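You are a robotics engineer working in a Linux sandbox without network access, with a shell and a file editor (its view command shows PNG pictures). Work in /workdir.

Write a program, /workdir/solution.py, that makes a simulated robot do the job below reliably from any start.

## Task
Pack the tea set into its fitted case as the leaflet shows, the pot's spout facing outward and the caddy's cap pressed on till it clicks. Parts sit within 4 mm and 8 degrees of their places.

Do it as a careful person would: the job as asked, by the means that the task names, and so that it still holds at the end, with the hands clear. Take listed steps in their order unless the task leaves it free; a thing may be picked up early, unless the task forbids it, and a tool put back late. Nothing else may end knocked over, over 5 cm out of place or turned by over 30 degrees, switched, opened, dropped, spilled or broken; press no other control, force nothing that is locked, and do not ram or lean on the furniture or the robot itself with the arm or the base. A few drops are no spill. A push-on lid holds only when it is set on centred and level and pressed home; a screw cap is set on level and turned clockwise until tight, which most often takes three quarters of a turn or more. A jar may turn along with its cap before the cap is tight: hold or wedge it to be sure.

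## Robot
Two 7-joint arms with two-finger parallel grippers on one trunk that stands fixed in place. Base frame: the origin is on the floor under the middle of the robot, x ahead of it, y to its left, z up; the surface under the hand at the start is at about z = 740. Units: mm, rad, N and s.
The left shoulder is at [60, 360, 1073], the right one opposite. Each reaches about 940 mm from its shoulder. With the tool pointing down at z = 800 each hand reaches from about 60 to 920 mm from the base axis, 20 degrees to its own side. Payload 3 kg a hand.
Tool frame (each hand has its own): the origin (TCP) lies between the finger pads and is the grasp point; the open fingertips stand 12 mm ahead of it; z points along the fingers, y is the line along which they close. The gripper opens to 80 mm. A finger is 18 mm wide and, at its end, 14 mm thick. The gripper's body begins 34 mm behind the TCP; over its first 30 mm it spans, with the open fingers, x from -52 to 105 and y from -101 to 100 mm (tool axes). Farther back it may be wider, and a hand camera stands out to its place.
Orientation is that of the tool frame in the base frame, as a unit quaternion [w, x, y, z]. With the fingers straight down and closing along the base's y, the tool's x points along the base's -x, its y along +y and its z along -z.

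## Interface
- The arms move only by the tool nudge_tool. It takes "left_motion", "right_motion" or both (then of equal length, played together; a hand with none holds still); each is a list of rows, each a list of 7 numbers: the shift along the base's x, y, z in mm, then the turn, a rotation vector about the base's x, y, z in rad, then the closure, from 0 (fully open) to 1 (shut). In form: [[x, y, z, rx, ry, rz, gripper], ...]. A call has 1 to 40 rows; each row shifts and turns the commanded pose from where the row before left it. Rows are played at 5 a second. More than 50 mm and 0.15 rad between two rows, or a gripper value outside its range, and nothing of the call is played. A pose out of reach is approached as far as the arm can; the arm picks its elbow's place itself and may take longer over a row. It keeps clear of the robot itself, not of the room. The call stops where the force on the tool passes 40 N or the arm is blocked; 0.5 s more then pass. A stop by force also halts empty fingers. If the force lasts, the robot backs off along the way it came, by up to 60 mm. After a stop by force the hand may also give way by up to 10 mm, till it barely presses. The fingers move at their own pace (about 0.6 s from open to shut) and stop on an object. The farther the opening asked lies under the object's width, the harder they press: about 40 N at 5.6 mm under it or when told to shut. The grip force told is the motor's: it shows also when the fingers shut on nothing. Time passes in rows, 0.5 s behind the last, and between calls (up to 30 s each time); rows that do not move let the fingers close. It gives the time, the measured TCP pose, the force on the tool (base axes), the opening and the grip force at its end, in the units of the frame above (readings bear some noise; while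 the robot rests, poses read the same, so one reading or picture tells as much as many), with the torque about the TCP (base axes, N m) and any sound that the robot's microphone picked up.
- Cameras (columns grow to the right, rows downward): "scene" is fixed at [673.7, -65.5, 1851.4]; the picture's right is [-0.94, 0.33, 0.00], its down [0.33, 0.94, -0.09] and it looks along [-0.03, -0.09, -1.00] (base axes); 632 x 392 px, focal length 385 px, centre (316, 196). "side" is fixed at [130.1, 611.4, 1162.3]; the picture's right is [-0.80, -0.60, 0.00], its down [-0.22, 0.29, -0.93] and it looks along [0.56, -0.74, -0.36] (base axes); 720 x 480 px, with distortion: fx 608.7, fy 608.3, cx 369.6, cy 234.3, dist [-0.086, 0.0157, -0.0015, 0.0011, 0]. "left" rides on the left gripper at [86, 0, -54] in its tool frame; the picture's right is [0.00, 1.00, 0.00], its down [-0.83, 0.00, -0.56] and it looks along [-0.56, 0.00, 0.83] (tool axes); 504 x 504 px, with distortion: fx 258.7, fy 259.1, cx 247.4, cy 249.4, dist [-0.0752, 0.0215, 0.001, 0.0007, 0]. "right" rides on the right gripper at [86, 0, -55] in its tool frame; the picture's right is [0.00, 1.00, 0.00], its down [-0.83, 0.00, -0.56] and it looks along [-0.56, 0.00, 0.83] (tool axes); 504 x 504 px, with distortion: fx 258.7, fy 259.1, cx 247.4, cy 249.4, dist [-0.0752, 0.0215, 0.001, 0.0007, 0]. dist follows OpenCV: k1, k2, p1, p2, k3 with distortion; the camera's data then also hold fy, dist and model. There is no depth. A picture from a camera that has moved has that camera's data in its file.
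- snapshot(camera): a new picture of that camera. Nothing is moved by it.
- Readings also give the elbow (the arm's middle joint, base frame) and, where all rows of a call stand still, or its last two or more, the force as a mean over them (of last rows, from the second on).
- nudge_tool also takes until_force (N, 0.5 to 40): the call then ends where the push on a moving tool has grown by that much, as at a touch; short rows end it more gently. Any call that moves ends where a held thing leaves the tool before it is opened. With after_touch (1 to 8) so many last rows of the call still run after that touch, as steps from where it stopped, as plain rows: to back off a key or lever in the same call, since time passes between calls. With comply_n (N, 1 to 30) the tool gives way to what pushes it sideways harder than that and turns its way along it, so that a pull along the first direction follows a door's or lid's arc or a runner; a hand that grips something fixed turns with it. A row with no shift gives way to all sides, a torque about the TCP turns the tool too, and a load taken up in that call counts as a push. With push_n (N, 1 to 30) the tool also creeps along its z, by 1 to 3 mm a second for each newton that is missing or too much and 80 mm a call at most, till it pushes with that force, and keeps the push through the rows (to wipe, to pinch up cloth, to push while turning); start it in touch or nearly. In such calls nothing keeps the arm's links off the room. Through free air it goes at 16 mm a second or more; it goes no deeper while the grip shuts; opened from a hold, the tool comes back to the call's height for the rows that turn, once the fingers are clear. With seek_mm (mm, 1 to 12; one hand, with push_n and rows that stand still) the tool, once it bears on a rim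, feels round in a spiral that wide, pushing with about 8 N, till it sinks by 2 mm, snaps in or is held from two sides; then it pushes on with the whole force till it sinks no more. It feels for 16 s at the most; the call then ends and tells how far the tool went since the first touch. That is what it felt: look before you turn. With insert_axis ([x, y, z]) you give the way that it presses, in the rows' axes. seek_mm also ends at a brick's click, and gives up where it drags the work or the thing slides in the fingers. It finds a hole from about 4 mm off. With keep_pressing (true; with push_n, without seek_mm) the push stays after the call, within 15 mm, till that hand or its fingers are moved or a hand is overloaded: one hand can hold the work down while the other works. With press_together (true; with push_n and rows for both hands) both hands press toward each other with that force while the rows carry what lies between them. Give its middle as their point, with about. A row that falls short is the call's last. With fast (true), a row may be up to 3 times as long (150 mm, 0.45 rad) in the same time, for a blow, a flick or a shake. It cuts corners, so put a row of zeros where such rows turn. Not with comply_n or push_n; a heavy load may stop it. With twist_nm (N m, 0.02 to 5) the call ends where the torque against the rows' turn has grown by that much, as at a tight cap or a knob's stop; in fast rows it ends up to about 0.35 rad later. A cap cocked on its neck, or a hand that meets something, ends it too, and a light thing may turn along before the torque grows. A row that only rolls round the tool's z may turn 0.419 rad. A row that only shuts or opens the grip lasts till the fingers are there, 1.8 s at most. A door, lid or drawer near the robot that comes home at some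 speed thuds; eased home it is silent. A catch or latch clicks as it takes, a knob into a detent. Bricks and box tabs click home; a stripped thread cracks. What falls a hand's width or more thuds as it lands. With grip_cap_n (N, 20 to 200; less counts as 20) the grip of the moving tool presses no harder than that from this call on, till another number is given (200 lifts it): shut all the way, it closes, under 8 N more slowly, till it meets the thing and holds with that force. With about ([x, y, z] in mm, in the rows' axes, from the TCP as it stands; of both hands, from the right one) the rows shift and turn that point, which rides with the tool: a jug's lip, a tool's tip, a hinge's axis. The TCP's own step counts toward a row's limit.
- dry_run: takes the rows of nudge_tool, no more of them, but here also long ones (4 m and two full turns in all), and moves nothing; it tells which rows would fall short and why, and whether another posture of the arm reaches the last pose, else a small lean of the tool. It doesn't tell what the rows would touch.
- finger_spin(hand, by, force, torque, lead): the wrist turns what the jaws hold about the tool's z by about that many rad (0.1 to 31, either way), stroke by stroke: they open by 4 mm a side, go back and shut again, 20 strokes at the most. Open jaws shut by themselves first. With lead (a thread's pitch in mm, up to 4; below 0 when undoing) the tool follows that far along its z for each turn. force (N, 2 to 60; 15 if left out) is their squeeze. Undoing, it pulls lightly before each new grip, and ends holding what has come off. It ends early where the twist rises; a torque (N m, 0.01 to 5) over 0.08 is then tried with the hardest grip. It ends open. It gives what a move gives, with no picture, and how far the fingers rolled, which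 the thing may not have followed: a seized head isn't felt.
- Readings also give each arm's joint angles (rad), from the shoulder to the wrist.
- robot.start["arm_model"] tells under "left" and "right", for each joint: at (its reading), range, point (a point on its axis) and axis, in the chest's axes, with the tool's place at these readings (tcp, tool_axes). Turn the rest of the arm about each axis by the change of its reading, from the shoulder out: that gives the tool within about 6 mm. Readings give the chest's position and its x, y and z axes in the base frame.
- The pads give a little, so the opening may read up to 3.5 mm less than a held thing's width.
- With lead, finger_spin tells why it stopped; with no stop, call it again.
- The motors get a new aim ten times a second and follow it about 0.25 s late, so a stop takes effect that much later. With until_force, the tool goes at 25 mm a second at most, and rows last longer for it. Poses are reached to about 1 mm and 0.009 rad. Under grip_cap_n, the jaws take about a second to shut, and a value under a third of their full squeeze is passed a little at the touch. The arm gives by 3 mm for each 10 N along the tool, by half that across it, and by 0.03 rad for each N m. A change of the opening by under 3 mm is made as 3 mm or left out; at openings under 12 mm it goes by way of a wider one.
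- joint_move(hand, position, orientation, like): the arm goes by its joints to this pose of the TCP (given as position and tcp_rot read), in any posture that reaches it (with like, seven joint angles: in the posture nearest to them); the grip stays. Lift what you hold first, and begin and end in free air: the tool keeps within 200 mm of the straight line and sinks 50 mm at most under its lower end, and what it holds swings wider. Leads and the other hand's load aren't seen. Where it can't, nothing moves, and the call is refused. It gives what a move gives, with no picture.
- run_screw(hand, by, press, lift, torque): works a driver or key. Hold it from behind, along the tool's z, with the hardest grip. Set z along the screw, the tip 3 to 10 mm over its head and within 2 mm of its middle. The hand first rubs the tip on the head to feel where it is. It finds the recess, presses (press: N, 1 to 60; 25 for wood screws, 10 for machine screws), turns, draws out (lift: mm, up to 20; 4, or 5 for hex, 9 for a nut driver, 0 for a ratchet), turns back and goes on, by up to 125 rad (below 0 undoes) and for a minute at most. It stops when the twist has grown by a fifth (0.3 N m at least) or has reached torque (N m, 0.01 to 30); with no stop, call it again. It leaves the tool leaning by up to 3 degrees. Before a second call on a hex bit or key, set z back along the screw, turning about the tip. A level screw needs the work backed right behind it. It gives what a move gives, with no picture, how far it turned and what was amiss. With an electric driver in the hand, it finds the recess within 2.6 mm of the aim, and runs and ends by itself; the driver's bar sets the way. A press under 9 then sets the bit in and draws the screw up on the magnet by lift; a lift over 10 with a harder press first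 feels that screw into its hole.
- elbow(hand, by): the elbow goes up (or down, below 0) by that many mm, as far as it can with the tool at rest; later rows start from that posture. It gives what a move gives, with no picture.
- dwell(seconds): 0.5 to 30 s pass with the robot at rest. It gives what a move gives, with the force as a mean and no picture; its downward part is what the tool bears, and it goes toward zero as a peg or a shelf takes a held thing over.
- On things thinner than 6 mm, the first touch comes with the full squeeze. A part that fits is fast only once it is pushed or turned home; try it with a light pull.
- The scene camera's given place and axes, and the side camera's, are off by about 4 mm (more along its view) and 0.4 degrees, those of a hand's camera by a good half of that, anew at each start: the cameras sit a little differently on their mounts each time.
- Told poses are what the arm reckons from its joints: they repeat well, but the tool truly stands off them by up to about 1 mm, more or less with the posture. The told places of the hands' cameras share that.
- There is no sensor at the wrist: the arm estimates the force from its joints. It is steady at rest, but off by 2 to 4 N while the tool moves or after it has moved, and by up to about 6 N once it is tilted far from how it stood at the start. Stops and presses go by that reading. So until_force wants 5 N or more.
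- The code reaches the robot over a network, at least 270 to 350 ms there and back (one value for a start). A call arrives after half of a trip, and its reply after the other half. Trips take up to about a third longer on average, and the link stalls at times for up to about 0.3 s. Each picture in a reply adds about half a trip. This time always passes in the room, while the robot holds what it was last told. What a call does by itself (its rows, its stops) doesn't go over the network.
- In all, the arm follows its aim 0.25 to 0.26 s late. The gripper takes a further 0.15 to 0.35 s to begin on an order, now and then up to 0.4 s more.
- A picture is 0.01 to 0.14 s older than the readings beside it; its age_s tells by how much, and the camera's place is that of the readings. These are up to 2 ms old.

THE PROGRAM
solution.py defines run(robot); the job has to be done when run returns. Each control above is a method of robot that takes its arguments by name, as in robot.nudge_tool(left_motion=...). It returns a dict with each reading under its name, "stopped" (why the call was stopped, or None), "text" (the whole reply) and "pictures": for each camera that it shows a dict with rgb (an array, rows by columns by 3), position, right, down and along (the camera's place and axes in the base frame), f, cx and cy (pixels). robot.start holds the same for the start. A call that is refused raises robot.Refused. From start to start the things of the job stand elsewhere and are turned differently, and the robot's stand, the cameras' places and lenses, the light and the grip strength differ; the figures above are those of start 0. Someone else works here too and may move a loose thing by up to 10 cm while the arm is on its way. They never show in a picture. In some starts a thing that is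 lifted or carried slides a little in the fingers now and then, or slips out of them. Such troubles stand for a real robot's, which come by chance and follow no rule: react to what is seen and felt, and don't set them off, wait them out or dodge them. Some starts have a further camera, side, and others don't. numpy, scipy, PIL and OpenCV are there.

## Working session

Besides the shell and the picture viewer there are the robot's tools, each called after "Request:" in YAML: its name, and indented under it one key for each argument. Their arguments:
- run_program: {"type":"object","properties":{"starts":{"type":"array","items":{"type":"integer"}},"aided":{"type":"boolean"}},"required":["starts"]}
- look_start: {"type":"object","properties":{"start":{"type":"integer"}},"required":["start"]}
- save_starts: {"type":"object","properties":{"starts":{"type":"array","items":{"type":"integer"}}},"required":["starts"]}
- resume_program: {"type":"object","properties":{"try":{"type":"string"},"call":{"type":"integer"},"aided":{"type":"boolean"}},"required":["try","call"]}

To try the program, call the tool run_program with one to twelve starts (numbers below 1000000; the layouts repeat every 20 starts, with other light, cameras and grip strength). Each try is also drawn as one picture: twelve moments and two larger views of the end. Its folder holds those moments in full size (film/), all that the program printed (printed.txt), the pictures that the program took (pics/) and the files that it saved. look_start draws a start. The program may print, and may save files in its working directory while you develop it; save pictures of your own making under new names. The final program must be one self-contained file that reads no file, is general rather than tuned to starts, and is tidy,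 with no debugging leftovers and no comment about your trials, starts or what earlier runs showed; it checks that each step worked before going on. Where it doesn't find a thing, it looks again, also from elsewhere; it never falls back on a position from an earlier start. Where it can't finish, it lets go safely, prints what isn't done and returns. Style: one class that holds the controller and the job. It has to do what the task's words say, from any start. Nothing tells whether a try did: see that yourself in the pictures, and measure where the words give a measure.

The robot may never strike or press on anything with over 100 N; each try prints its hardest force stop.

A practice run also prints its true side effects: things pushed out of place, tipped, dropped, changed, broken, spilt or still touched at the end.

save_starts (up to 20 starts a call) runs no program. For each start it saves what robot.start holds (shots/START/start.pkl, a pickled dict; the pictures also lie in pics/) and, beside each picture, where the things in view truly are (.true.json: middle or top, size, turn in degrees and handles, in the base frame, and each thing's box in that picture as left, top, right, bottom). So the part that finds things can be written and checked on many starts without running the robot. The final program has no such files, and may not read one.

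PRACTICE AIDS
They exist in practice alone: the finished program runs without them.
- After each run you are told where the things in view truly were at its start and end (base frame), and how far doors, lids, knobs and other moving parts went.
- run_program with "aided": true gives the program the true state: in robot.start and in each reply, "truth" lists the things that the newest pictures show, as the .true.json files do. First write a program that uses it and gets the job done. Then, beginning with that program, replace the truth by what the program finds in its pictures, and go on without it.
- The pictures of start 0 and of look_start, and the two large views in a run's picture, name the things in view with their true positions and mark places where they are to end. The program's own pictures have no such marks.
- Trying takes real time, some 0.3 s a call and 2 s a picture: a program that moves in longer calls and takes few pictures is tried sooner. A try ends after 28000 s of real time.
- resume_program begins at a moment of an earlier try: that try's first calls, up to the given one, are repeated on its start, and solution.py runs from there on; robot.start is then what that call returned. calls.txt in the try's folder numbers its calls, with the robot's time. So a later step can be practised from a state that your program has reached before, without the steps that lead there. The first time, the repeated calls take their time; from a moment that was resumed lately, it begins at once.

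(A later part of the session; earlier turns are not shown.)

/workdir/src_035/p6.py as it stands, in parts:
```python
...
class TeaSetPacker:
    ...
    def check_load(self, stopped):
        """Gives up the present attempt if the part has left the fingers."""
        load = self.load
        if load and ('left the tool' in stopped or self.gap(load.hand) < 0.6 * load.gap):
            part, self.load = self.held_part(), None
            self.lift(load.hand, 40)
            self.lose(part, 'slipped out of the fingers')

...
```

Request:
run_program:
  starts: [65,66,67,68,69,70,72,73,75,76]
  aided: true

```text
start 65: the program ran to its end; ended at 1311 s after 683 calls; force stops 0; side effects: none; picture: runs/040_start65/film.png
truly, at the start (base frame, mm): small clay pot middle [681.0, 255.0, 775.0], turned -158.0 degrees; steel infuser middle [677.0, 342.0, 768.0], turned -116.0 degrees; clay pot lid middle [578.0, 200.0, 761.0], turned -90.0 degrees; pale green serving jug middle [665.0, -205.0, 778.0], turned -90.0 degrees; bamboo sieve middle [576.0, -432.0, 756.0], turned -51.0 degrees; blue tea caddy middle [727.0, -423.0, 775.0], turned 134.0 degrees; pale green tasting cup middle [575.0, 290.0, 767.0], turned -90.0 degrees; pale green tasting cup middle [584.0, 416.0, 767.0], turned 37.0 degrees; pale green tasting cup middle [580.0, -205.0, 767.0], turned -90.0 degrees; pale green tasting cup middle [585.0, -290.0, 767.0], turned -90.0 degrees; square bamboo saucer middle [495.0, 205.0, 753.0], turned -96.0 degrees; square bamboo saucer middle [336.0, 380.0, 744.0], turned 145.0 degrees; square bamboo saucer middle [495.0, 375.0, 753.0], turned -88.0 degrees; square bamboo saucer middle [495.0, -205.0, 753.0], turned -84.0 degrees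; bamboo tongs middle [515.0, -331.0, 756.0], turned -90.0 degrees; bamboo pot brush middle [472.0, -330.0, 756.0], turned -90.0 degrees
truly, at the end (base frame, mm): small clay pot middle [624.0, 74.0, 785.0], turned -90.0 degrees; steel infuser middle [624.0, 74.0, 800.0], turned -117.0 degrees; clay pot lid middle [624.0, 74.0, 824.0], turned -91.0 degrees; pale green serving jug middle [626.0, -27.0, 788.0], turned -90.0 degrees; bamboo sieve middle [625.0, -27.0, 815.0], turned -55.0 degrees; blue tea caddy middle [624.0, -101.0, 789.0], turned -178.0 degrees; pale green tasting cup middle [554.0, 101.0, 777.0], turned -84.0 degrees; pale green tasting cup middle [554.0, 102.0, 787.0], turned 26.0 degrees; pale green tasting cup middle [555.0, 36.0, 777.0], turned -81.0 degrees; pale green tasting cup middle [554.0, 36.0, 787.0], turned -74.0 degrees; square bamboo saucer middle [554.0, -69.0, 779.0], turned -1.0 degrees; square bamboo saucer middle [553.0, -68.0, 787.0], turned 90.0 degrees; square bamboo saucer middle [554.0, -69.0, 763.0], turned -90.0 degrees; square bamboo saucer middle [553.0, -68.0, 771.0], turned 180.0 degrees; bamboo tongs middle [498.0, 68.0, 782.0], turned -90.0 degrees; bamboo pot brush middle [497.0, -70.0, 782.0], turned -90.0 degrees
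The tea set is packed.

start 66: the program ran to its end; ended at 1317 s after 659 calls; force stops 0; side effects: none; picture: runs/040_start66/film.png
truly, at the start (base frame, mm): small clay pot middle [680.0, 178.0, 775.0], turned -25.0 degrees; steel infuser middle [743.0, 282.0, 759.0], turned -123.0 degrees; clay pot lid middle [578.0, 100.0, 761.0], turned -90.0 degrees; pale green serving jug middle [665.0, -305.0, 778.0], turned -90.0 degrees; bamboo sieve middle [606.0, -509.0, 760.0], turned -95.0 degrees; blue tea caddy middle [682.0, -510.0, 779.0], turned -161.0 degrees; pale green tasting cup middle [575.0, 190.0, 767.0], turned -90.0 degrees; pale green tasting cup middle [598.0, 355.0, 759.0], turned 169.0 degrees; pale green tasting cup middle [580.0, -305.0, 767.0], turned -90.0 degrees; pale green tasting cup middle [585.0, -390.0, 767.0], turned -90.0 degrees; square bamboo saucer middle [495.0, 105.0, 753.0], turned -96.0 degrees; square bamboo saucer middle [334.0, 291.0, 744.0], turned 57.0 degrees; square bamboo saucer middle [501.0, 290.0, 753.0], turned -6.0 degrees; square bamboo saucer middle [495.0, -305.0, 753.0], turned -84.0 degrees; bamboo tongs middle [515.0, -431.0, 756.0], turned -90.0 degrees; bamboo pot brush middle [472.0, -430.0, 756.0], turned -90.0 degrees
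truly, at the end (base frame, mm): small clay pot middle [625.0, -25.0, 785.0], turned -90.0 degrees; steel infuser middle [625.0, -25.0, 800.0], turned -121.0 degrees; clay pot lid middle [626.0, -26.0, 824.0], turned -86.0 degrees; pale green serving jug middle [624.0, -128.0, 788.0], turned -90.0 degrees; bamboo sieve middle [624.0, -128.0, 815.0], turned -101.0 degrees; blue tea caddy middle [624.0, -201.0, 789.0], turned -157.0 degrees; pale green tasting cup middle [555.0, 2.0, 777.0], turned -92.0 degrees; pale green tasting cup middle [552.0, -65.0, 787.0], turned -4.0 degrees; pale green tasting cup middle [553.0, -65.0, 777.0], turned -91.0 degrees; pale green tasting cup middle [554.0, 2.0, 787.0], turned -57.0 degrees; square bamboo saucer middle [554.0, -168.0, 763.0], turned 180.0 degrees; square bamboo saucer middle [554.0, -168.0, 787.0], turned 0.0 degrees; square bamboo saucer middle [554.0, -169.0, 779.0], turned 0.0 degrees; square bamboo saucer middle [554.0, -168.0, 771.0], turned 180.0 degrees; bamboo tongs middle [496.0, -32.0, 782.0], turned -89.0 degrees; bamboo pot brush middle [497.0, -171.0, 782.0], turned -90.0 degrees
The tea set is packed.

start 67: the program ran to its end; ended at 1261 s after 651 calls; force stops 0; side effects: none; picture: runs/040_start67/film.png
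truly, at the start (base frame, mm): small clay pot middle [678.0, 174.0, 775.0], turned 81.0 degrees; steel infuser middle [682.0, 405.0, 759.0], turned 10.0 degrees; clay pot lid middle [578.0, 150.0, 761.0], turned -90.0 degrees; pale green serving jug middle [665.0, -255.0, 778.0], turned -90.0 degrees; bamboo sieve middle [585.0, -425.0, 760.0], turned -90.0 degrees; blue tea caddy middle [670.0, -425.0, 779.0], turned -90.0 degrees; pale green tasting cup middle [575.0, 240.0, 767.0], turned -90.0 degrees; pale green tasting cup middle [585.0, 325.0, 767.0], turned -90.0 degrees; pale green tasting cup middle [580.0, -255.0, 767.0], turned -90.0 degrees; pale green tasting cup middle [585.0, -340.0, 767.0], turned -90.0 degrees; square bamboo saucer middle [495.0, 155.0, 753.0], turned -96.0 degrees; square bamboo saucer middle [490.0, 240.0, 753.0], turned -92.0 degrees; square bamboo saucer middle [469.0, 348.0, 753.0], turned 137.0 degrees; square bamboo saucer middle [495.0, -255.0, 753.0], turned -84.0 degrees; bamboo tongs middle [515.0, -381.0, 756.0], turned -90.0 degrees; bamboo pot brush middle [472.0, -380.0, 756.0], turned -90.0 degrees
truly, at the end (base frame, mm): small clay pot middle [625.0, 25.0, 785.0], turned -90.0 degrees; steel infuser middle [625.0, 25.0, 800.0], turned 51.0 degrees; clay pot lid middle [625.0, 25.0, 824.0], turned -90.0 degrees; pale green serving jug middle [625.0, -77.0, 788.0], turned -85.0 degrees; bamboo sieve middle [625.0, -77.0, 815.0], turned -63.0 degrees; blue tea caddy middle [625.0, -150.0, 789.0], turned -94.0 degrees; pale green tasting cup middle [554.0, 51.0, 777.0], turned -85.0 degrees; pale green tasting cup middle [554.0, 50.0, 787.0], turned -102.0 degrees; pale green tasting cup middle [554.0, -14.0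, 777.0], turned -84.0 degrees; pale green tasting cup middle [555.0, -14.0, 787.0], turned -92.0 degrees; square bamboo saucer middle [554.0, -118.0, 787.0], turned 180.0 degrees; square bamboo saucer middle [554.0, -118.0, 779.0], turned 0.0 degrees; square bamboo saucer middle [553.0, -118.0, 771.0], turned -180.0 degrees; square bamboo saucer middle [553.0, -118.0, 763.0], turned -180.0 degrees; bamboo tongs middle [498.0, 18.0, 782.0], turned -90.0 degrees; bamboo pot brush middle [496.0, -120.0, 782.0], turned -90.0 degrees
The tea set is packed.

start 68: the program ran to its end; ended at 1367 s after 712 calls; force stops 0; side effects: none; picture: runs/040_start68/film.png
truly, at the start (base frame, mm): small clay pot middle [750.0, 253.0, 775.0], turned 69.0 degrees; steel infuser middle [734.0, 387.0, 768.0], turned 124.0 degrees; clay pot lid middle [628.0, 200.0, 761.0], turned -90.0 degrees; pale green serving jug middle [715.0, -205.0, 778.0], turned -90.0 degrees; bamboo sieve middle [635.0, -375.0, 760.0], turned -90.0 degrees; blue tea caddy middle [740.0, -391.0, 779.0], turned -69.0 degrees; pale green tasting cup middle [625.0, 290.0, 767.0], turned -90.0 degrees; pale green tasting cup middle [635.0, 375.0, 767.0], turned -90.0 degrees; pale green tasting cup middle [630.0, -205.0, 767.0], turned -90.0 degrees; pale green tasting cup middle [635.0, -290.0, 767.0], turned -90.0 degrees; square bamboo saucer middle [545.0, 205.0, 753.0], turned -96.0 degrees; square bamboo saucer middle [540.0, 290.0, 753.0], turned -92.0 degrees; square bamboo saucer middle [511.0, 391.0, 753.0], turned -104.0 degrees; square bamboo saucer middle [545.0, -205.0, 753.0], turned -84.0 degrees; bamboo tongs middle [561.0, -451.0, 753.0], turned 94.0 degrees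; bamboo pot brush middle [522.0, -330.0, 756.0], turned -90.0 degrees
truly, at the end (base frame, mm): small clay pot middle [676.0, 76.0, 785.0], turned -90.0 degrees; steel infuser middle [676.0, 76.0, 800.0], turned 132.0 degrees; clay pot lid middle [675.0, 77.0, 824.0], turned -90.0 degrees; pale green serving jug middle [676.0, -28.0, 788.0], turned -91.0 degrees; bamboo sieve middle [676.0, -28.0, 815.0], turned -86.0 degrees; blue tea caddy middle [675.0, -99.0, 789.0], turned -64.0 degrees; pale green tasting cup middle [604.0, 102.0, 777.0], turned -100.0 degrees; pale green tasting cup middle [604.0, 103.0, 787.0], turned -100.0 degrees; pale green tasting cup middle [604.0, 37.0, 777.0], turned -81.0 degrees; pale green tasting cup middle [604.0, 37.0, 787.0], turned -156.0 degrees; square bamboo saucer middle [603.0, -68.0, 787.0], turned 0.0 degrees; square bamboo saucer middle [603.0, -68.0, 779.0], turned -90.0 degrees; square bamboo saucer middle [603.0, -68.0, 763.0], turned -90.0 degrees; square bamboo saucer middle [604.0, -68.0, 771.0], turned 180.0 degrees; bamboo tongs middle [547.0, 67.0, 782.0], turned -90.0 degrees; bamboo pot brush middle [546.0, -70.0, 782.0], turned -90.0 degrees
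The tea set is packed.

start 69: the program ran to its end; ended at 1609 s after 822 calls; force stops 0; side effects: none; picture: runs/040_start69/film.png
truly, at the start (base frame, mm): small clay pot middle [769.0, 127.0, 775.0], turned 179.0 degrees; steel infuser middle [805.0, 219.0, 768.0], turned -18.0 degrees; clay pot lid middle [678.0, 50.0, 761.0], turned -90.0 degrees; pale green serving jug middle [765.0, -355.0, 778.0], turned -90.0 degrees; bamboo sieve middle [706.0, -529.0, 760.0], turned -91.0 degrees; blue tea caddy middle [790.0, -587.0, 775.0], turned -30.0 degrees; pale green tasting cup middle [675.0, 140.0, 767.0], turned -90.0 degrees; pale green tasting cup middle [731.0, 226.0, 767.0], turned -173.0 degrees; pale green tasting cup middle [680.0, -355.0, 767.0], turned -90.0 degrees; pale green tasting cup middle [685.0, -440.0, 767.0], turned -90.0 degrees; square bamboo saucer middle [595.0, 55.0, 753.0], turned -96.0 degrees; square bamboo saucer middle [590.0, 140.0, 753.0], turned -92.0 degrees; square bamboo saucer middle [573.0, 265.0, 753.0], turned -38.0 degrees; square bamboo saucer middle [595.0, -355.0, 753.0], turned -84.0 degrees; bamboo tongs middle [490.0, -560.0, 747.0], turned 148.0 degrees; bamboo pot brush middle [572.0, -480.0, 756.0], turned -90.0 degrees
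truly, at the end (base frame, mm): small clay pot middle [726.0, -75.0, 785.0], turned -90.0 degrees; steel infuser middle [726.0, -74.0, 800.0], turned -31.0 degrees; clay pot lid middle [726.0, -74.0, 824.0], turned -91.0 degrees; pale green serving jug middle [725.0, -177.0, 788.0], turned -90.0 degrees; bamboo sieve middle [726.0, -177.0, 815.0], turned -101.0 degrees; blue tea caddy middle [725.0, -250.0, 789.0], turned -42.0 degrees; pale green tasting cup middle [654.0, -49.0, 787.0], turned -88.0 degrees; pale green tasting cup middle [654.0, -114.0, 787.0], turned -165.0 degrees; pale green tasting cup middle [654.0, -113.0, 777.0], turned -84.0 degrees; pale green tasting cup middle [654.0, -48.0, 777.0], turned -94.0 degrees; square bamboo saucer middle [654.0, -218.0, 787.0], turned -180.0 degrees; square bamboo saucer middle [654.0, -218.0, 779.0], turned 180.0 degrees; square bamboo saucer middle [653.0, -218.0, 771.0], turned -90.0 degrees; square bamboo saucer middle [654.0, -218.0, 763.0], turned -179.0 degrees; bamboo tongs middle [597.0, -82.0, 782.0], turned -90.0 degrees; bamboo pot brush middle [598.0, -219.0, 782.0], turned -89.0 degrees
The tea set is packed.

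start 70: the program crashed; ended at 540 s after 317 calls; force stops 0; side effects: none; picture: runs/040_start70/film.png
truly, at the start (base frame, mm): small clay pot middle [660.0, 295.0, 775.0], turned -82.0 degrees; steel infuser middle [746.0, 442.0, 759.0], turned 88.0 degrees; clay pot lid middle [578.0, 250.0, 761.0], turned -90.0 degrees; pale green serving jug middle [665.0, -155.0, 778.0], turned -90.0 degrees; bamboo sieve middle [599.0, -358.0, 760.0], turned -166.0 degrees; blue tea caddy middle [670.0, -325.0, 779.0], turned -90.0 degrees; pale green tasting cup middle [575.0, 340.0, 767.0], turned -90.0 degrees; pale green tasting cup middle [576.0, 450.0, 767.0], turned 152.0 degrees; pale green tasting cup middle [580.0, -155.0, 767.0], turned -90.0 degrees; pale green tasting cup middle [603.0, -234.0, 767.0], turned -2.0 degrees; square bamboo saucer middle [495.0, 255.0, 753.0], turned -96.0 degrees; square bamboo saucer middle [490.0, 340.0, 753.0], turned -92.0 degrees; square bamboo saucer middle [428.0, 434.0, 749.0], turned 71.0 degrees; square bamboo saucer middle [495.0, -155.0, 753.0], turned -84.0 degrees; bamboo tongs middle [515.0, -281.0, 756.0], turned -90.0 degrees; bamboo pot brush middle [472.0, -280.0, 756.0], turned -90.0 degrees
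truly, at the end (base frame, mm): small clay pot middle [625.0, 125.0, 785.0], turned -90.0 degrees; steel infuser middle [746.0, 442.0, 759.0], turned 88.0 degrees; clay pot lid middle [578.0, 250.0, 761.0], turned -90.0 degrees; pale green serving jug middle [626.0, 21.0, 788.0], turned -90.0 degrees; bamboo sieve middle [626.0, 21.0, 815.0], turned -161.0 degrees; blue tea caddy middle [624.0, -50.0, 789.0], turned -86.0 degrees; pale green tasting cup middle [575.0, 340.0, 767.0], turned -90.0 degrees; pale green tasting cup middle [576.0, 450.0, 767.0], turned 152.0 degrees; pale green tasting cup middle [580.0, -155.0, 767.0], turned -90.0 degrees; pale green tasting cup middle [603.0, -234.0, 767.0], turned -2.0 degrees; square bamboo saucer middle [495.0, 255.0, 753.0], turned -96.0 degrees; square bamboo saucer middle [490.0, 340.0, 753.0], turned -92.0 degrees; square bamboo saucer middle [428.0, 434.0, 749.0], turned 71.0 degrees; square bamboo saucer middle [495.0, -155.0, 753.0], turned -84.0 degrees; bamboo tongs middle [515.0, -281.0, 756.0], turned -90.0 degrees; bamboo pot brush middle [472.0, -280.0, 756.0], turned -90.0 degrees
Traceback (most recent call last):
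  File "solution.py", line 1994, in run
    me.run()
    ~~~~~~^^
  File "solution.py", line 1885, in run
    self.attempt(self.advance)
    ~~~~~~~~~~~~^^^^^^^^^^^^^^
  File "solution.py", line 1878, in attempt
    action(*arguments)
    ~~~~~~^^^^^^^^^^^^
  File "solution.py", line 2009, in advance2
    return _advance2(s)
  File "solution.py", line 1936, in g
    r = f(self, *a, **k)
  File "solution.py", line 1865, in advance
    self.find_missing()
    ~~~~~~~~~~~~~~~~~^^
  File "solution.py", line 1936, in g
    r = f(self, *a, **k)
  File "solution.py", line 1436, in find_missing
    self.search_near(middle_of(part))
    ~~~~~~~~~~~~~~~~^^^^^^^^^^^^^^^^^
  File "solution.py", line 1936, in g
    r = f(self, *a, **k)
  File "solution.py", line 1422, in search_near
    self.track_case(views)
    ~~~~~~~~~~~~~~~^^^^^^^
  File "solution.py", line 1937, in g
    if after: after(self, r, *a)
              ~~~~~^^^^^^^^^^^^^
  File "solution.py", line 1957, in <lambda>
    wrap('track_case', lambda s, r, v: note('  case #%d' % v[0].n, r, tw(twist_between(STATE.case, s.bench.case))), b_case)
                                                           ~^^^
IndexError: list index out of range

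start 72: the program ran to its end; ended at 2023 s after 1049 calls; force stops 0; side effects: none; picture: runs/040_start72/film.png
truly, at the start (base frame, mm): small clay pot middle [728.0, 126.0, 775.0], turned 69.0 degrees; steel infuser middle [739.0, 230.0, 768.0], turned 50.0 degrees; clay pot lid middle [628.0, 100.0, 761.0], turned -90.0 degrees; pale green serving jug middle [715.0, -305.0, 778.0], turned -90.0 degrees; bamboo sieve middle [660.0, -501.0, 760.0], turned 16.0 degrees; blue tea caddy middle [740.0, -450.0, 779.0], turned 176.0 degrees; pale green tasting cup middle [625.0, 190.0, 767.0], turned -90.0 degrees; pale green tasting cup middle [635.0, 275.0, 767.0], turned -90.0 degrees; pale green tasting cup middle [630.0, -305.0, 767.0], turned -90.0 degrees; pale green tasting cup middle [594.0, -408.0, 767.0], turned 157.0 degrees; square bamboo saucer middle [545.0, 105.0, 753.0], turned -96.0 degrees; square bamboo saucer middle [540.0, 190.0, 753.0], turned -92.0 degrees; square bamboo saucer middle [506.0, 312.0, 753.0], turned 152.0 degrees; square bamboo saucer middle [545.0, -305.0, 753.0], turned -84.0 degrees; bamboo tongs middle [401.0, -482.0, 747.0], turned 116.0 degrees; bamboo pot brush middle [522.0, -430.0, 756.0], turned -90.0 degrees
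truly, at the end (base frame, mm): small clay pot middle [675.0, -25.0, 785.0], turned -90.0 degrees; steel infuser middle [675.0, -26.0, 800.0], turned 51.0 degrees; clay pot lid middle [674.0, -26.0, 824.0], turned -87.0 degrees; pale green serving jug middle [675.0, -128.0, 788.0], turned -90.0 degrees; bamboo sieve middle [674.0, -127.0, 815.0], turned 79.0 degrees; blue tea caddy middle [675.0, -200.0, 789.0], turned -127.0 degrees; pale green tasting cup middle [604.0, 1.0, 777.0], turned -98.0 degrees; pale green tasting cup middle [604.0, -64.0, 787.0], turned -88.0 degrees; pale green tasting cup middle [604.0, -63.0, 777.0], turned -89.0 degrees; pale green tasting cup middle [603.0, 2.0, 787.0], turned 176.0 degrees; square bamboo saucer middle [603.0, -168.0, 763.0], turned 180.0 degrees; square bamboo saucer middle [604.0, -168.0, 779.0], turned 179.0 degrees; square bamboo saucer middle [604.0, -168.0, 787.0], turned 90.0 degrees; square bamboo saucer middle [603.0, -167.0, 771.0], turned 180.0 degrees; bamboo tongs middle [548.0, -31.0, 782.0], turned -92.0 degrees; bamboo pot brush middle [548.0, -170.0, 782.0], turned -90.0 degrees
The tea set is packed.

start 73: the program ran to its end; ended at 1558 s after 790 calls; force stops 0; side effects: none; picture: runs/040_start73/film.png
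truly, at the start (base frame, mm): small clay pot middle [660.0, 145.0, 775.0], turned -82.0 degrees; steel infuser middle [744.0, 241.0, 759.0], turned 54.0 degrees; clay pot lid middle [578.0, 100.0, 761.0], turned -90.0 degrees; pale green serving jug middle [678.0, -288.0, 778.0], turned -6.0 degrees; bamboo sieve middle [600.0, -495.0, 760.0], turned -161.0 degrees; blue tea caddy middle [709.0, -483.0, 779.0], turned 96.0 degrees; pale green tasting cup middle [575.0, 190.0, 767.0], turned -90.0 degrees; pale green tasting cup middle [604.0, 299.0, 767.0], turned -108.0 degrees; pale green tasting cup middle [580.0, -305.0, 767.0], turned -90.0 degrees; pale green tasting cup middle [585.0, -390.0, 767.0], turned -90.0 degrees; square bamboo saucer middle [495.0, 105.0, 753.0], turned -96.0 degrees; square bamboo saucer middle [490.0, 190.0, 753.0], turned -92.0 degrees; square bamboo saucer middle [508.0, 299.0, 753.0], turned 57.0 degrees; square bamboo saucer middle [495.0, -305.0, 753.0], turned -84.0 degrees; bamboo tongs middle [370.0, -471.0, 747.0], turned -131.0 degrees; bamboo pot brush middle [472.0, -430.0, 756.0], turned -90.0 degrees
truly, at the end (base frame, mm): small clay pot middle [626.0, -26.0, 785.0], turned -89.0 degrees; steel infuser middle [626.0, -26.0, 800.0], turned 46.0 degrees; clay pot lid middle [626.0, -26.0, 824.0], turned -91.0 degrees; pale green serving jug middle [626.0, -128.0, 788.0], turned -88.0 degrees; bamboo sieve middle [626.0, -128.0, 815.0], turned -106.0 degrees; blue tea caddy middle [624.0, -200.0, 789.0], turned 93.0 degrees; pale green tasting cup middle [554.0, 2.0, 777.0], turned -93.0 degrees; pale green tasting cup middle [554.0, 1.0, 787.0], turned -120.0 degrees; pale green tasting cup middle [554.0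, -64.0, 777.0], turned -88.0 degrees; pale green tasting cup middle [553.0, -64.0, 787.0], turned 161.0 degrees; square bamboo saucer middle [554.0, -168.0, 763.0], turned 180.0 degrees; square bamboo saucer middle [553.0, -168.0, 779.0], turned -180.0 degrees; square bamboo saucer middle [553.0, -168.0, 787.0], turned 90.0 degrees; square bamboo saucer middle [554.0, -168.0, 771.0], turned 178.0 degrees; bamboo tongs middle [497.0, -32.0, 782.0], turned -90.0 degrees; bamboo pot brush middle [498.0, -170.0, 782.0], turned -89.0 degrees
The tea set is packed.

start 75: the program ran to its end; ended at 2695 s after 1197 calls; force stops 0; side effects: none; picture: runs/040_start75/film.png
truly, at the start (base frame, mm): small clay pot middle [760.0, 195.0, 775.0], turned -82.0 degrees; steel infuser middle [755.0, 363.0, 768.0], turned 33.0 degrees; clay pot lid middle [678.0, 150.0, 761.0], turned -90.0 degrees; pale green serving jug middle [765.0, -255.0, 778.0], turned -90.0 degrees; bamboo sieve middle [693.0, -467.0, 760.0], turned 6.0 degrees; blue tea caddy middle [779.0, -460.0, 779.0], turned -57.0 degrees; pale green tasting cup middle [675.0, 240.0, 767.0], turned -90.0 degrees; pale green tasting cup middle [749.0, 291.0, 767.0], turned -6.0 degrees; pale green tasting cup middle [680.0, -255.0, 767.0], turned -90.0 degrees; pale green tasting cup middle [627.0, -354.0, 767.0], turned 72.0 degrees; square bamboo saucer middle [595.0, 155.0, 753.0], turned -96.0 degrees; square bamboo saucer middle [590.0, 240.0, 753.0], turned -92.0 degrees; square bamboo saucer middle [595.0, 325.0, 753.0], turned -88.0 degrees; square bamboo saucer middle [595.0, -255.0, 753.0], turned -84.0 degrees; bamboo tongs middle [546.0, -468.0, 756.0], turned -3.0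 degrees; bamboo pot brush middle [572.0, -380.0, 756.0], turned -90.0 degrees
truly, at the end (base frame, mm): small clay pot middle [726.0, 26.0, 785.0], turned -90.0 degrees; steel infuser middle [726.0, 26.0, 800.0], turned 39.0 degrees; clay pot lid middle [727.0, 26.0, 824.0], turned -85.0 degrees; pale green serving jug middle [725.0, -77.0, 788.0], turned -91.0 degrees; bamboo sieve middle [725.0, -77.0, 815.0], turned 13.0 degrees; blue tea caddy middle [725.0, -150.0, 789.0], turned -52.0 degrees; pale green tasting cup middle [654.0, 51.0, 777.0], turned -94.0 degrees; pale green tasting cup middle [655.0, 52.0, 787.0], turned -3.0 degrees; pale green tasting cup middle [655.0, -14.0, 777.0], turned -30.0 degrees; pale green tasting cup middle [654.0, -14.0, 787.0], turned 75.0 degrees; square bamboo saucer middle [654.0, -118.0, 771.0], turned 180.0 degrees; square bamboo saucer middle [654.0, -118.0, 787.0], turned -90.0 degrees; square bamboo saucer middle [654.0, -118.0, 779.0], turned -90.0 degrees; square bamboo saucer middle [655.0, -118.0, 763.0], turned 180.0 degrees; bamboo tongs middle [485.0, -7.0, 747.0], turned -134.0 degrees; bamboo pot brush middle [572.0, -380.0, 756.0], turned -90.0 degrees
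Not packed: tongs, brush.

start 76: the program ran to its end; ended at 1646 s after 883 calls; force stops 0; side effects: none; picture: runs/040_start76/film.png
truly, at the start (base frame, mm): small clay pot middle [743.0, 283.0, 775.0], turned -42.0 degrees; steel infuser middle [720.0, 375.0, 768.0], turned -90.0 degrees; clay pot lid middle [628.0, 200.0, 761.0], turned -90.0 degrees; pale green serving jug middle [715.0, -205.0, 778.0], turned -90.0 degrees; bamboo sieve middle [628.0, -388.0, 760.0], turned 135.0 degrees; blue tea caddy middle [715.0, -359.0, 779.0], turned 124.0 degrees; pale green tasting cup middle [625.0, 290.0, 767.0], turned -90.0 degrees; pale green tasting cup middle [646.0, 410.0, 767.0], turned -59.0 degrees; pale green tasting cup middle [630.0, -205.0, 767.0], turned -90.0 degrees; pale green tasting cup middle [635.0, -290.0, 767.0], turned -90.0 degrees; square bamboo saucer middle [545.0, 205.0, 753.0], turned -96.0 degrees; square bamboo saucer middle [540.0, 290.0, 753.0], turned -92.0 degrees; square bamboo saucer middle [538.0, 409.0, 753.0], turned 121.0 degrees; square bamboo saucer middle [545.0, -205.0, 753.0], turned -84.0 degrees; bamboo tongs middle [565.0, -331.0, 756.0], turned -90.0 degrees; bamboo pot brush middle [522.0, -330.0, 756.0], turned -90.0 degrees
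truly, at the end (base frame, mm): small clay pot middle [675.0, 75.0, 785.0], turned -90.0 degrees; steel infuser middle [675.0, 76.0, 800.0], turned -86.0 degrees; clay pot lid middle [676.0, 76.0, 824.0], turned -90.0 degrees; pale green serving jug middle [675.0, -28.0, 788.0], turned -90.0 degrees; bamboo sieve middle [675.0, -28.0, 815.0], turned 149.0 degrees; blue tea caddy middle [674.0, -100.0, 789.0], turned 124.0 degrees; pale green tasting cup middle [604.0, 101.0, 777.0], turned -90.0 degrees; pale green tasting cup middle [603.0, 101.0, 787.0], turned -68.0 degrees; pale green tasting cup middle [603.0, 36.0, 777.0], turned -93.0 degrees; pale green tasting cup middle [603.0, 35.0, 787.0], turned -87.0 degrees; square bamboo saucer middle [603.0, -69.0, 779.0], turned 0.0 degrees; square bamboo saucer middle [604.0, -68.0, 787.0], turned -90.0 degrees; square bamboo saucer middle [604.0, -68.0, 771.0], turned 180.0 degrees; square bamboo saucer middle [603.0, -69.0, 763.0], turned 180.0 degrees; bamboo tongs middle [548.0, 69.0, 782.0], turned -91.0 degrees; bamboo pot brush middle [547.0, -70.0, 782.0], turned -91.0 degrees
The tea set is packed.
```

```bash
cd /workdir; grep -h "LIP" runs/040_*/log.txt | awk '{printf "%s/%s ", $6, $NF}'; echo; for d in runs/040_*; do echo "$(basename $d | cut -c10-): $(grep -E 'SKEW|DROP|PRINT' $d/log.txt | head -14 | sed -E 's/ *([0-9]+)\.[0-9] (PRINT )?(Setback: )?(the )?/\1 /; s/\[.*//; s/ out of the fingers//; s/The tea set is packed/OK/' | tr '\n' ';' | cut -c1-520)"; done; awk '$1>400' runs/040_start70/log.txt | grep -v "case #" | head -34 | cut -c1-190
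```

```text
-88.5/y-90.0 -89.0/y-90.0 -90.0/y-89.0 -88.5/y-90.0 -85.4/y-85.0 -85.5/y-85.0 -91.8/y-91.0 -90.9/y-91.0 -91.6/y-87.0 -81.3/y-83.0 -92.8/y-90.0 -103.0/y-100.0 -95.8/y-97.0 -89.2/y-90.0 -89.8/y-88.0 -88.0/y-88.0 -91.9/y-91.0 -92.8/y-90.0 -88.5/y-90.0 
65: 0 SKEW 0;878 saucer slipped.;1192 brush slipped.;1310 OK.;
66: 0 SKEW 0;341 DROP sieve ;343 sieve slipped.;1316 OK.;
67: 0 SKEW 7;326 DROP sieve ;328 sieve slipped.;1261 OK.;
68: 0 SKEW 0;768 DROP cup ;770 cup slipped.;1226 brush has slid too far to be put in.;1366 OK.;
69: 0 SKEW 0;332 DROP sieve ;334 sieve slipped.;733 DROP cup ;735 cup slipped.;1386 The jug has turned under the sieve.;1609 OK.;
70: 0 SKEW 0;425 infuser is not where it was.;504 infuser is not where it was.;508 infuser can not be moved from where it seems to lie.;
72: 0 SKEW -7;146 DROP caddy ;148 caddy slipped.;687 cap is not where it was.;782 The jug has turned under the sieve.;1222 DROP saucer ;1224 saucer slipped.;1361 saucer slipped.;1466 saucer slipped.;1512 saucer slipped.;1687 DROP brush ;1689 brush slipped.;1800 The jug has turned under the sieve.;2023 OK.;
73: 0 SKEW 0;201 DROP jug ;203 jug slipped.;388 DROP sieve ;390 sieve slipped.;440 sieve is not where it was.;666 infuser slipped.;966 DROP cup ;969 cup slipped.;1295 saucer slipped.;1557 OK.;
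75: 0 SKEW 0;269 DROP pot ;272 pot slipped.;628 DROP cup ;631 cup slipped.;736 DROP cup ;738 cup slipped.;865 DROP cup ;867 cup slipped.;973 DROP cup ;975 cup slipped.;1067 DROP saucer ;1070 saucer slipped.;1324 DROP tongs ;
76: 0 SKEW 0;472 DROP cap ;474 cap slipped.;898 DROP saucer ;900 saucer slipped.;1140 saucer could not be reached round.;1279 saucer is not where it was.;1322 saucer is not where it was.;1363 saucer is not where it was.;1646 OK.;
 411.6 plan 4 infuser left RELAY [686.3 535.7 740.3] c22.3 lean 27 55 tilt 82 0 w41 open 57 head -67 -90 call 229
 425.0   study #73 False [788.4 662.1 756.3] t82.0 y-156 s0.01 e0.05 | truth d[ 34.9 237.5  -0.1] t82 y88.0
 425.0 PRINT Setback: the infuser is not where it was.
 425.0 -- attempt at call 235 [ -40   68   21   47    8   71 -100] [ 20 -41 -29 151 -20  69   5]
 431.8    dry left hand would fall short: row 1 (row 1: the arm is stretched; short by 67.0 mm and 0.087 rad; no clear posture reaches the last pose from here)
 431.8    dry left hand would fall short: row 1, 2 (row 1: the arm is stretched; short by 21.0 mm and 0.035 rad; no clear posture reaches the last pose from here)
 431.8    dry left hand would fall short: row 1 (row 1: the arm is stretched; short by 19.0 mm and 0.017 rad; no clear posture reaches the last pose from here; it d
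 431.8   near [780.9 679.5 758.9] #74 ['infuser']
 482.7 found cup0.68 cup0.71 cup0.74 cup0.65 lid0.80 cap0.78 sau0.71 sau0.75 sau0.66 sau0.82 ton0.78 bru0.52 inf0.43 missing []
 482.7 refound [('infuser', '[828.9 661.1 745.8] t22.0 y89', 0.43, '| truth d[ 90.  220.    4.5] t82 y88.0')] []
 497.0 plan 4 infuser left RELAY [682.  535.7 744. ] c20.0 lean 18 27 tilt 22 13 w41 open 57 head 7 -0 call 280
 497.0    dry left hand would fall short: row 5, 6 (row 5: the arm is stretched; short by 25.0 mm and 0.052 rad; another posture of the arm reaches the last pose)
 504.8   study #87 False [828.9 661.1 745.8] t22.0 y89 s0.02 e0.02 | truth d[ 90.  220.    4.5] t82 y88.0
 504.8 PRINT Setback: the infuser is not where it was.
 504.8 -- attempt at call 284 [-20  58  -4  62  12  42 -21] [ 19 -41 -29 151 -20  69   4]
 508.9    dry left hand would fall short: row 1 (row 1: the arm is stretched; short by 104.0 mm and 0.122 rad; no clear posture reaches the last pose from here)
 508.9    dry left hand would fall short: row 1, 2 (row 1: the arm is stretched; short by 54.0 mm and 0.122 rad; no clear posture reaches the last pose from here)
 508.9    dry left hand would fall short: row 1 (row 1: the arm is stretched; short by 89.0 mm and 0.105 rad; no clear posture reaches the last pose from here)
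 508.9   near [836.  662.  763.5] #88 []
 508.9 refound [('infuser', '[952.3 789.4 759.7] t89.2 y18', 0.61, '| truth d[212.3 329.2   0.9] t82 y88.0')] []
 508.9    dry left hand would fall short: row 1, 2, 3, 4, 5, 6, 7, 8, 9 (row 1: the arm is stretched; short by 34.0 mm and 0.384 rad; another posture of the arm rea
 508.9    dry left hand would fall short: row 1, 2, 3, 4, 5, 6, 7, 8 (row 1: the arm is stretched; short by 34.0 mm and 0.384 rad; another posture of the arm reache
 508.9    dry left hand would fall short: row 1, 2, 3, 4, 5, 6, 7, 8, 9 (row 1: the arm is stretched; short by 33.0 mm and 0.384 rad; another posture of the arm rea
 508.9    dry left hand would fall short: row 1, 2, 3, 4, 5, 6, 7, 8, 9, 10 (row 1: the arm is stretched; short by 34.0 mm and 0.384 rad; another posture of the arm
 508.9    dry left hand would fall short: row 1, 2, 3, 4, 5, 6, 7, 8 (row 1: the arm is stretched; short by 33.0 mm and 0.384 rad; another posture of the arm reache
 508.9    dry left hand would fall short: row 1, 2, 3, 4, 5, 6, 7, 8, 9 (row 1: the arm is stretched; short by 33.0 mm and 0.384 rad; another posture of the arm rea
 508.9    dry left hand would fall short: row 1, 2, 3, 4, 5, 6, 7, 8, 9, 10 (row 1: the arm is stretched; short by 33.0 mm and 0.384 rad; another posture of the arm
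 508.9    dry left hand would fall short: row 1, 2, 3, 4, 5, 6, 7, 8 (row 1: the arm is stretched; short by 33.0 mm and 0.384 rad; another posture of the arm reache
 508.9    dry left hand would fall short: row 1, 2, 3, 4, 5, 6, 7, 8, 9, 10 (row 1: the arm is stretched; short by 33.0 mm and 0.384 rad; another posture of the arm
 508.9    dry left hand would fall short: row 1, 2, 3, 4, 5, 6, 7, 8 (row 1: the arm is stretched; short by 34.0 mm and 0.384 rad; another posture of the arm reache
 508.9    dry left hand would fall short: row 1, 2, 3, 4, 5, 6, 7, 8 (row 1: the arm is stretched; short by 33.0 mm and 0.384 rad; another posture of the arm reache
 508.9    dry left hand would fall short: row 1, 2, 3, 4, 5, 6, 7, 8 (row 1: the arm is stretched; short by 33.0 mm and 0.384 rad; another posture of the arm reache
 508.9    dry left hand would fall short: row 1, 2, 3, 4, 5, 6, 7, 8 (row 1: the arm is stretched; short by 33.0 mm and 0.384 rad; another posture of the arm reache
 508.9    dry left hand would fall short: row 1, 2, 3, 4, 5, 6, 7, 8 (row 1: the arm is stretched; short by 33.0 mm and 0.384 rad; another posture of the arm reache
```

```bash
cd /workdir; grep -n -m1 "DROP tongs" runs/040_start75/log.txt; sed -n "$(grep -n -m1 'DROP tongs' runs/040_start75/log.txt | cut -d: -f1),\$p" runs/040_start75/log.txt | grep -v "case #" | head -22 | cut -c1-190; ls -la runs/040_start7[05]/shots.pkl
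```

```text
329:1324.3 DROP tongs [ 468.9 -166.7  789.1] row 9 of 14 case [-204.1 -116.8    2.1]
1324.3 DROP tongs [ 468.9 -166.7  789.1] row 9 of 14 case [-204.1 -116.8    2.1]
1326.6 PRINT Setback: the tongs slipped out of the fingers.
1326.6 -- attempt at call 708 [  4 -38 -15 151 -10  66  -4] [ 137  -30 -118  142  -53   34   63]
1339.7   near [ 469.5 -166.8  779.8] #187 []
1339.7 refound [('tongs', '[ 492.8 -251.   747.8] t91.9 y20', 0.63, '| truth d[0.3 0.  0.6] t90 y20.0')] []
1339.7 plan 15 tongs right RELAY [ 467.2 -180.4  792.3] c29.0 lean 0 54 tilt 92 91 w15 open 31 head 20 45 call 721
1379.1   study #189 True [ 492.6 -251.1  747.7] t91.1 y20 s0.91 e0.95 | truth d[ 0.  -0.1  0.6] t90 y20.0
1379.1 plan 15 tongs right RELAY [ 467.1 -180.4  791.9] c28.7 lean 0 54 tilt 91 91 w15 open 31 head 20 45 call 728
1391.2   study #190 True [ 492.6 -251.   747.6] t90.9 y20 s0.88 e0.94 | truth d[0.  0.  0.4] t90 y20.0
1396.5   study #191 True [ 492.  -251.1  747.4] t90.1 y20 s0.84 e0.90 | truth d[-0.5 -0.   0.4] t90 y20.0
1398.5   gap 14.4
1407.7   armroom 195 sink 167 [ 157.9  -44.8 -116.1  102.5  -33.5  115.7   13.2]
1407.7   armroom 195 sink 167 [ 157.9  -44.8 -116.1  102.5  -33.5  115.7   13.2]
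1415.7   load #192 [-0.5 -0.3  0.1 -0.   0.2  0.1] e0.91 gap 14.4 err [125.8 189.1 -37.2 -81.8  92.5 122.1]
1421.2   release [-125.2 -188.9   11.9   81.5  -93.  -121.6] [3.1, -0.9, 4.5] call 743
1426.1 -- attempt at call 746 [  4 -38 -15 151 -10  66  -4] [ 158  -65 -117  101  -48  112   21]
1442.1   near [ 462.4 -175.7  791.1] #196 []
1442.1 refound [('tongs', '[ 445.  -184.   747.7] t91.4 y46', 0.78, '| truth d[-0.6 -0.2  0.5] t90 y46.0')] []
1442.1 plan 15 tongs right RELAY [ 454.2 -175.1  791.8] c28.7 lean 0 54 tilt 91 91 w15 open 31 head 46 90 call 759
1475.6   study #198 True [ 445.5 -183.7  747.3] t90.6 y46 s0.87 e0.91 | truth d[-0.1  0.1  0.3] t90 y46.0
1475.6 plan 15 tongs right RELAY [ 454.2 -175.2  791.8] c28.5 lean 0 54 tilt 91 90 w15 open 31 head 46 90 call 766
1488.1   study #199 True [ 445.6 -183.6  747.3] t89.8 y46 s0.84 e0.90 | truth d[-0.   0.2  0.3] t90 y46.0
-rw-r--r-- 1 agent agent 29548389 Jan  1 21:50 runs/040_start70/shots.pkl
-rw-r--r-- 1 agent agent 93859460 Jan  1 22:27 runs/040_start75/shots.pkl
```

```bash
cd /workdir; grep -m2 found runs/040_start70/log.txt | cut -c1-250; sed -n 44,135p src/p4.py
```

```text
  90.0 found cup0.68 cup0.71 cup0.74 cup0.65 jug0.74 lid0.80 pot0.68 cap0.78 cad0.83 sau0.71 sau0.75 sau0.66 sau0.82 sie0.78 ton0.78 bru0.52 missing ['infuser']
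 395.6 found cup0.68 cup0.71 cup0.74 cup0.65 lid0.80 cap0.78 sau0.71 sau0.75 sau0.66 sau0.82 ton0.78 bru0.52 inf0.40 missing []
    """How well the views bear out a shape at a pose: shares of matching edges and colour, mm of edge seen."""
    seen, matched, colours = 1e-6, 0.0, []
    for view in views:
        numbers, weights = edges_in_sight(view, shape, frame, blockers)
        if len(numbers):
            offsets, strengths, slopes = match_edges(view, carry(frame, shape.points[numbers]),
                                                     shape.tangents[numbers] @ frame[:3, :3].T, 1.5)
            slack = 0.6 + 0.4 * np.linalg.norm(slopes, axis=1)
            matched += weights @ (sureness(strengths) * np.exp(-0.5 * (offsets / slack) ** 2))
            seen += weights.sum()
            tints, paints = tints_of(view, shape, frame, blockers, 60)
            colours += [likeness(tints[paints == paint], paint) for paint in set(paints)]
    colour = np.concatenate(colours).mean() if colours else 0.0
    return Record(edges=matched / seen, colour=colour, seen=seen,
                  score=odds * matched / (seen + 15) * min(1, 0.15 + 1.15 * colour))


def best_plate(shape, paint, frames, views):
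    """The frame at which the plate covers its paint in the views and has none of it round its border."""
    border = subdivide(shape.corners, np.roll(shape.corners, -1, 0), 20.0)[0]
    inside = shape.skin[np.random.default_rng(0).choice(len(shape.skin), 150)]
    points = np.vstack([border * 0.95, inside, border * 1.1])
    signs = np.r_[np.ones(len(border) + len(inside)), -np.ones(len(border)) * 2]
    frames = np.array(frames)
    world = points @ frames[:, :3, :3].transpose(0, 2, 1) + frames[:, None, :3, 3]
    scores = sum(look_up((likeness(tint(view.rgb) - view.foam, paint) - 0.3) * view.free, project(view, world)) @ signs
                 for view in views)
    return frames[np.argmax(scores)]


def match_case(case, views):
    """The pose within about 100 mm and 35 degrees of the given one at which the case covers the views' foam."""
    for shifts, yaws in ((np.arange(-96, 97, 12), np.arange(-32, 33, 8)), (np.arange(-12, 13, 3), np.arange(-8, 9, 2))):
        frames = [case @ pose((x, y, 0), turn(Z, yaw)) for x, y, yaw in product(shifts, shifts, yaws)]
        case = best_plate(CASE, 'foam', frames, views)
    return case


def spot_case(view):
    """The case's rough pose, or None where the view does not show it."""
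    points = np.array(list(product(np.arange(250, 1000, 5), np.arange(-600, 600, 5), [CASE_TOP])))
    foam = look_up(likeness(tint(view.rgb) - view.foam, 'foam') * view.free, project(view, points)) > 0.5
    if foam.sum() < 500:
        return None
    case = match_case(pose(np.median(points[foam], 0)), [view])
    case = align_case(fit(CASE, case, [view], (20, 20, 1, 1e-4, 1e-4, 5), (6, 6, 4, 3, 2, 2)), view)
    level = pose((*case[:2, 3], CASE_TOP), turn(Z, np.degrees(np.arctan2(case[1, 0], case[0, 0]))))
    return level if support(CASE, case, [view]).edges > 0.55 else None


def find_bench(case, views):
    """The case with the tray under it and the leaflet behind it."""
    tray = fit(TRAY, case @ pose((6.5, 0, -CASE_HEIGHT)), views, (20, 20, 0.001, 1e-4, 1e-4, 3), (10, 8, 6, 4, 2, 2),
               [(CASE, case)])
    slope = pose(rotation=turn(Y, -LEAFLET_SLOPE)) @ pose(LEAFLET_OUTLINE[0, 0] * X)
    feet = [case @ pose((x, y, -CASE_HEIGHT - TRAY_THICKNESS), turn(Z, yaw))
            for x, y, yaw in product(range(130, 260, 10), range(-180, 181, 15), range(-12, 13, 4))]
    leaflet = best_plate(LEAFLET, 'paper', [foot @ slope for foot in feet], views)
    return Record(case=case, tray=tray, leaflet=fit(LEAFLET, leaflet, views, (10, 10, 3, 1, 1, 4), (10, 8, 6, 4, 2, 2)))


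def standing(kind, rotation):
    """The pose in which a part so turned touches a level surface with its middle over the origin."""
    shape = SHAPES[kind]
    return pose([*-(rotation @ shape.middle)[:2], -(shape.corners @ rotation[2]).min()], rotation)


@cache
def likely_poses(kind, fallen):
    """Groups of poses over the origin: those in which the part rests or, if it has fallen, any at all."""
    if fallen:
        turns, lifts = Rotation.random(2400, 0).as_matrix(), np.linspace(-28, 40, 2400)
        return np.split(np.array([raised(standing(kind, each), lift) for each, lift in zip(turns, lifts)]), 6)
    symmetry, groups = KINDS[kind].symmetry, []
    for tilt in KINDS[kind].rests + ((LEAN,) if symmetry == ROUND else ()):
        yaws = np.arange(0, 360 / (symmetry if tilt % 180 == 0 else 1), 600 / SHAPES[kind].radius)
        groups.append(np.array([standing(kind, turn(Z, yaw) @ turn(X, tilt)) for yaw in yaws]))
    return groups


@cache
def template(kind, direction):
    """Edge samples, their tangents, surface samples and their paints' numbers as seen from a direction."""
    shape = SHAPES[kind]
    eye = shape.middle + 270 * unit(np.array(direction, float))
    numbers, weights = outline(shape, eye)
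    numbers = numbers[np.searchsorted(np.cumsum(weights), (np.arange(40) + 0.5) / 40 * weights.sum())]
    skin = facing_skin(shape, eye, 60)
    skin = skin[np.linspace(0, len(skin) - 1, 16).astype(int)]
    return (np.vstack([shape.points[numbers], shape.skin[skin]]), shape.tangents[numbers],
            [list(PAINTS).index(paint) for paint in shape.paints[skin]])
```

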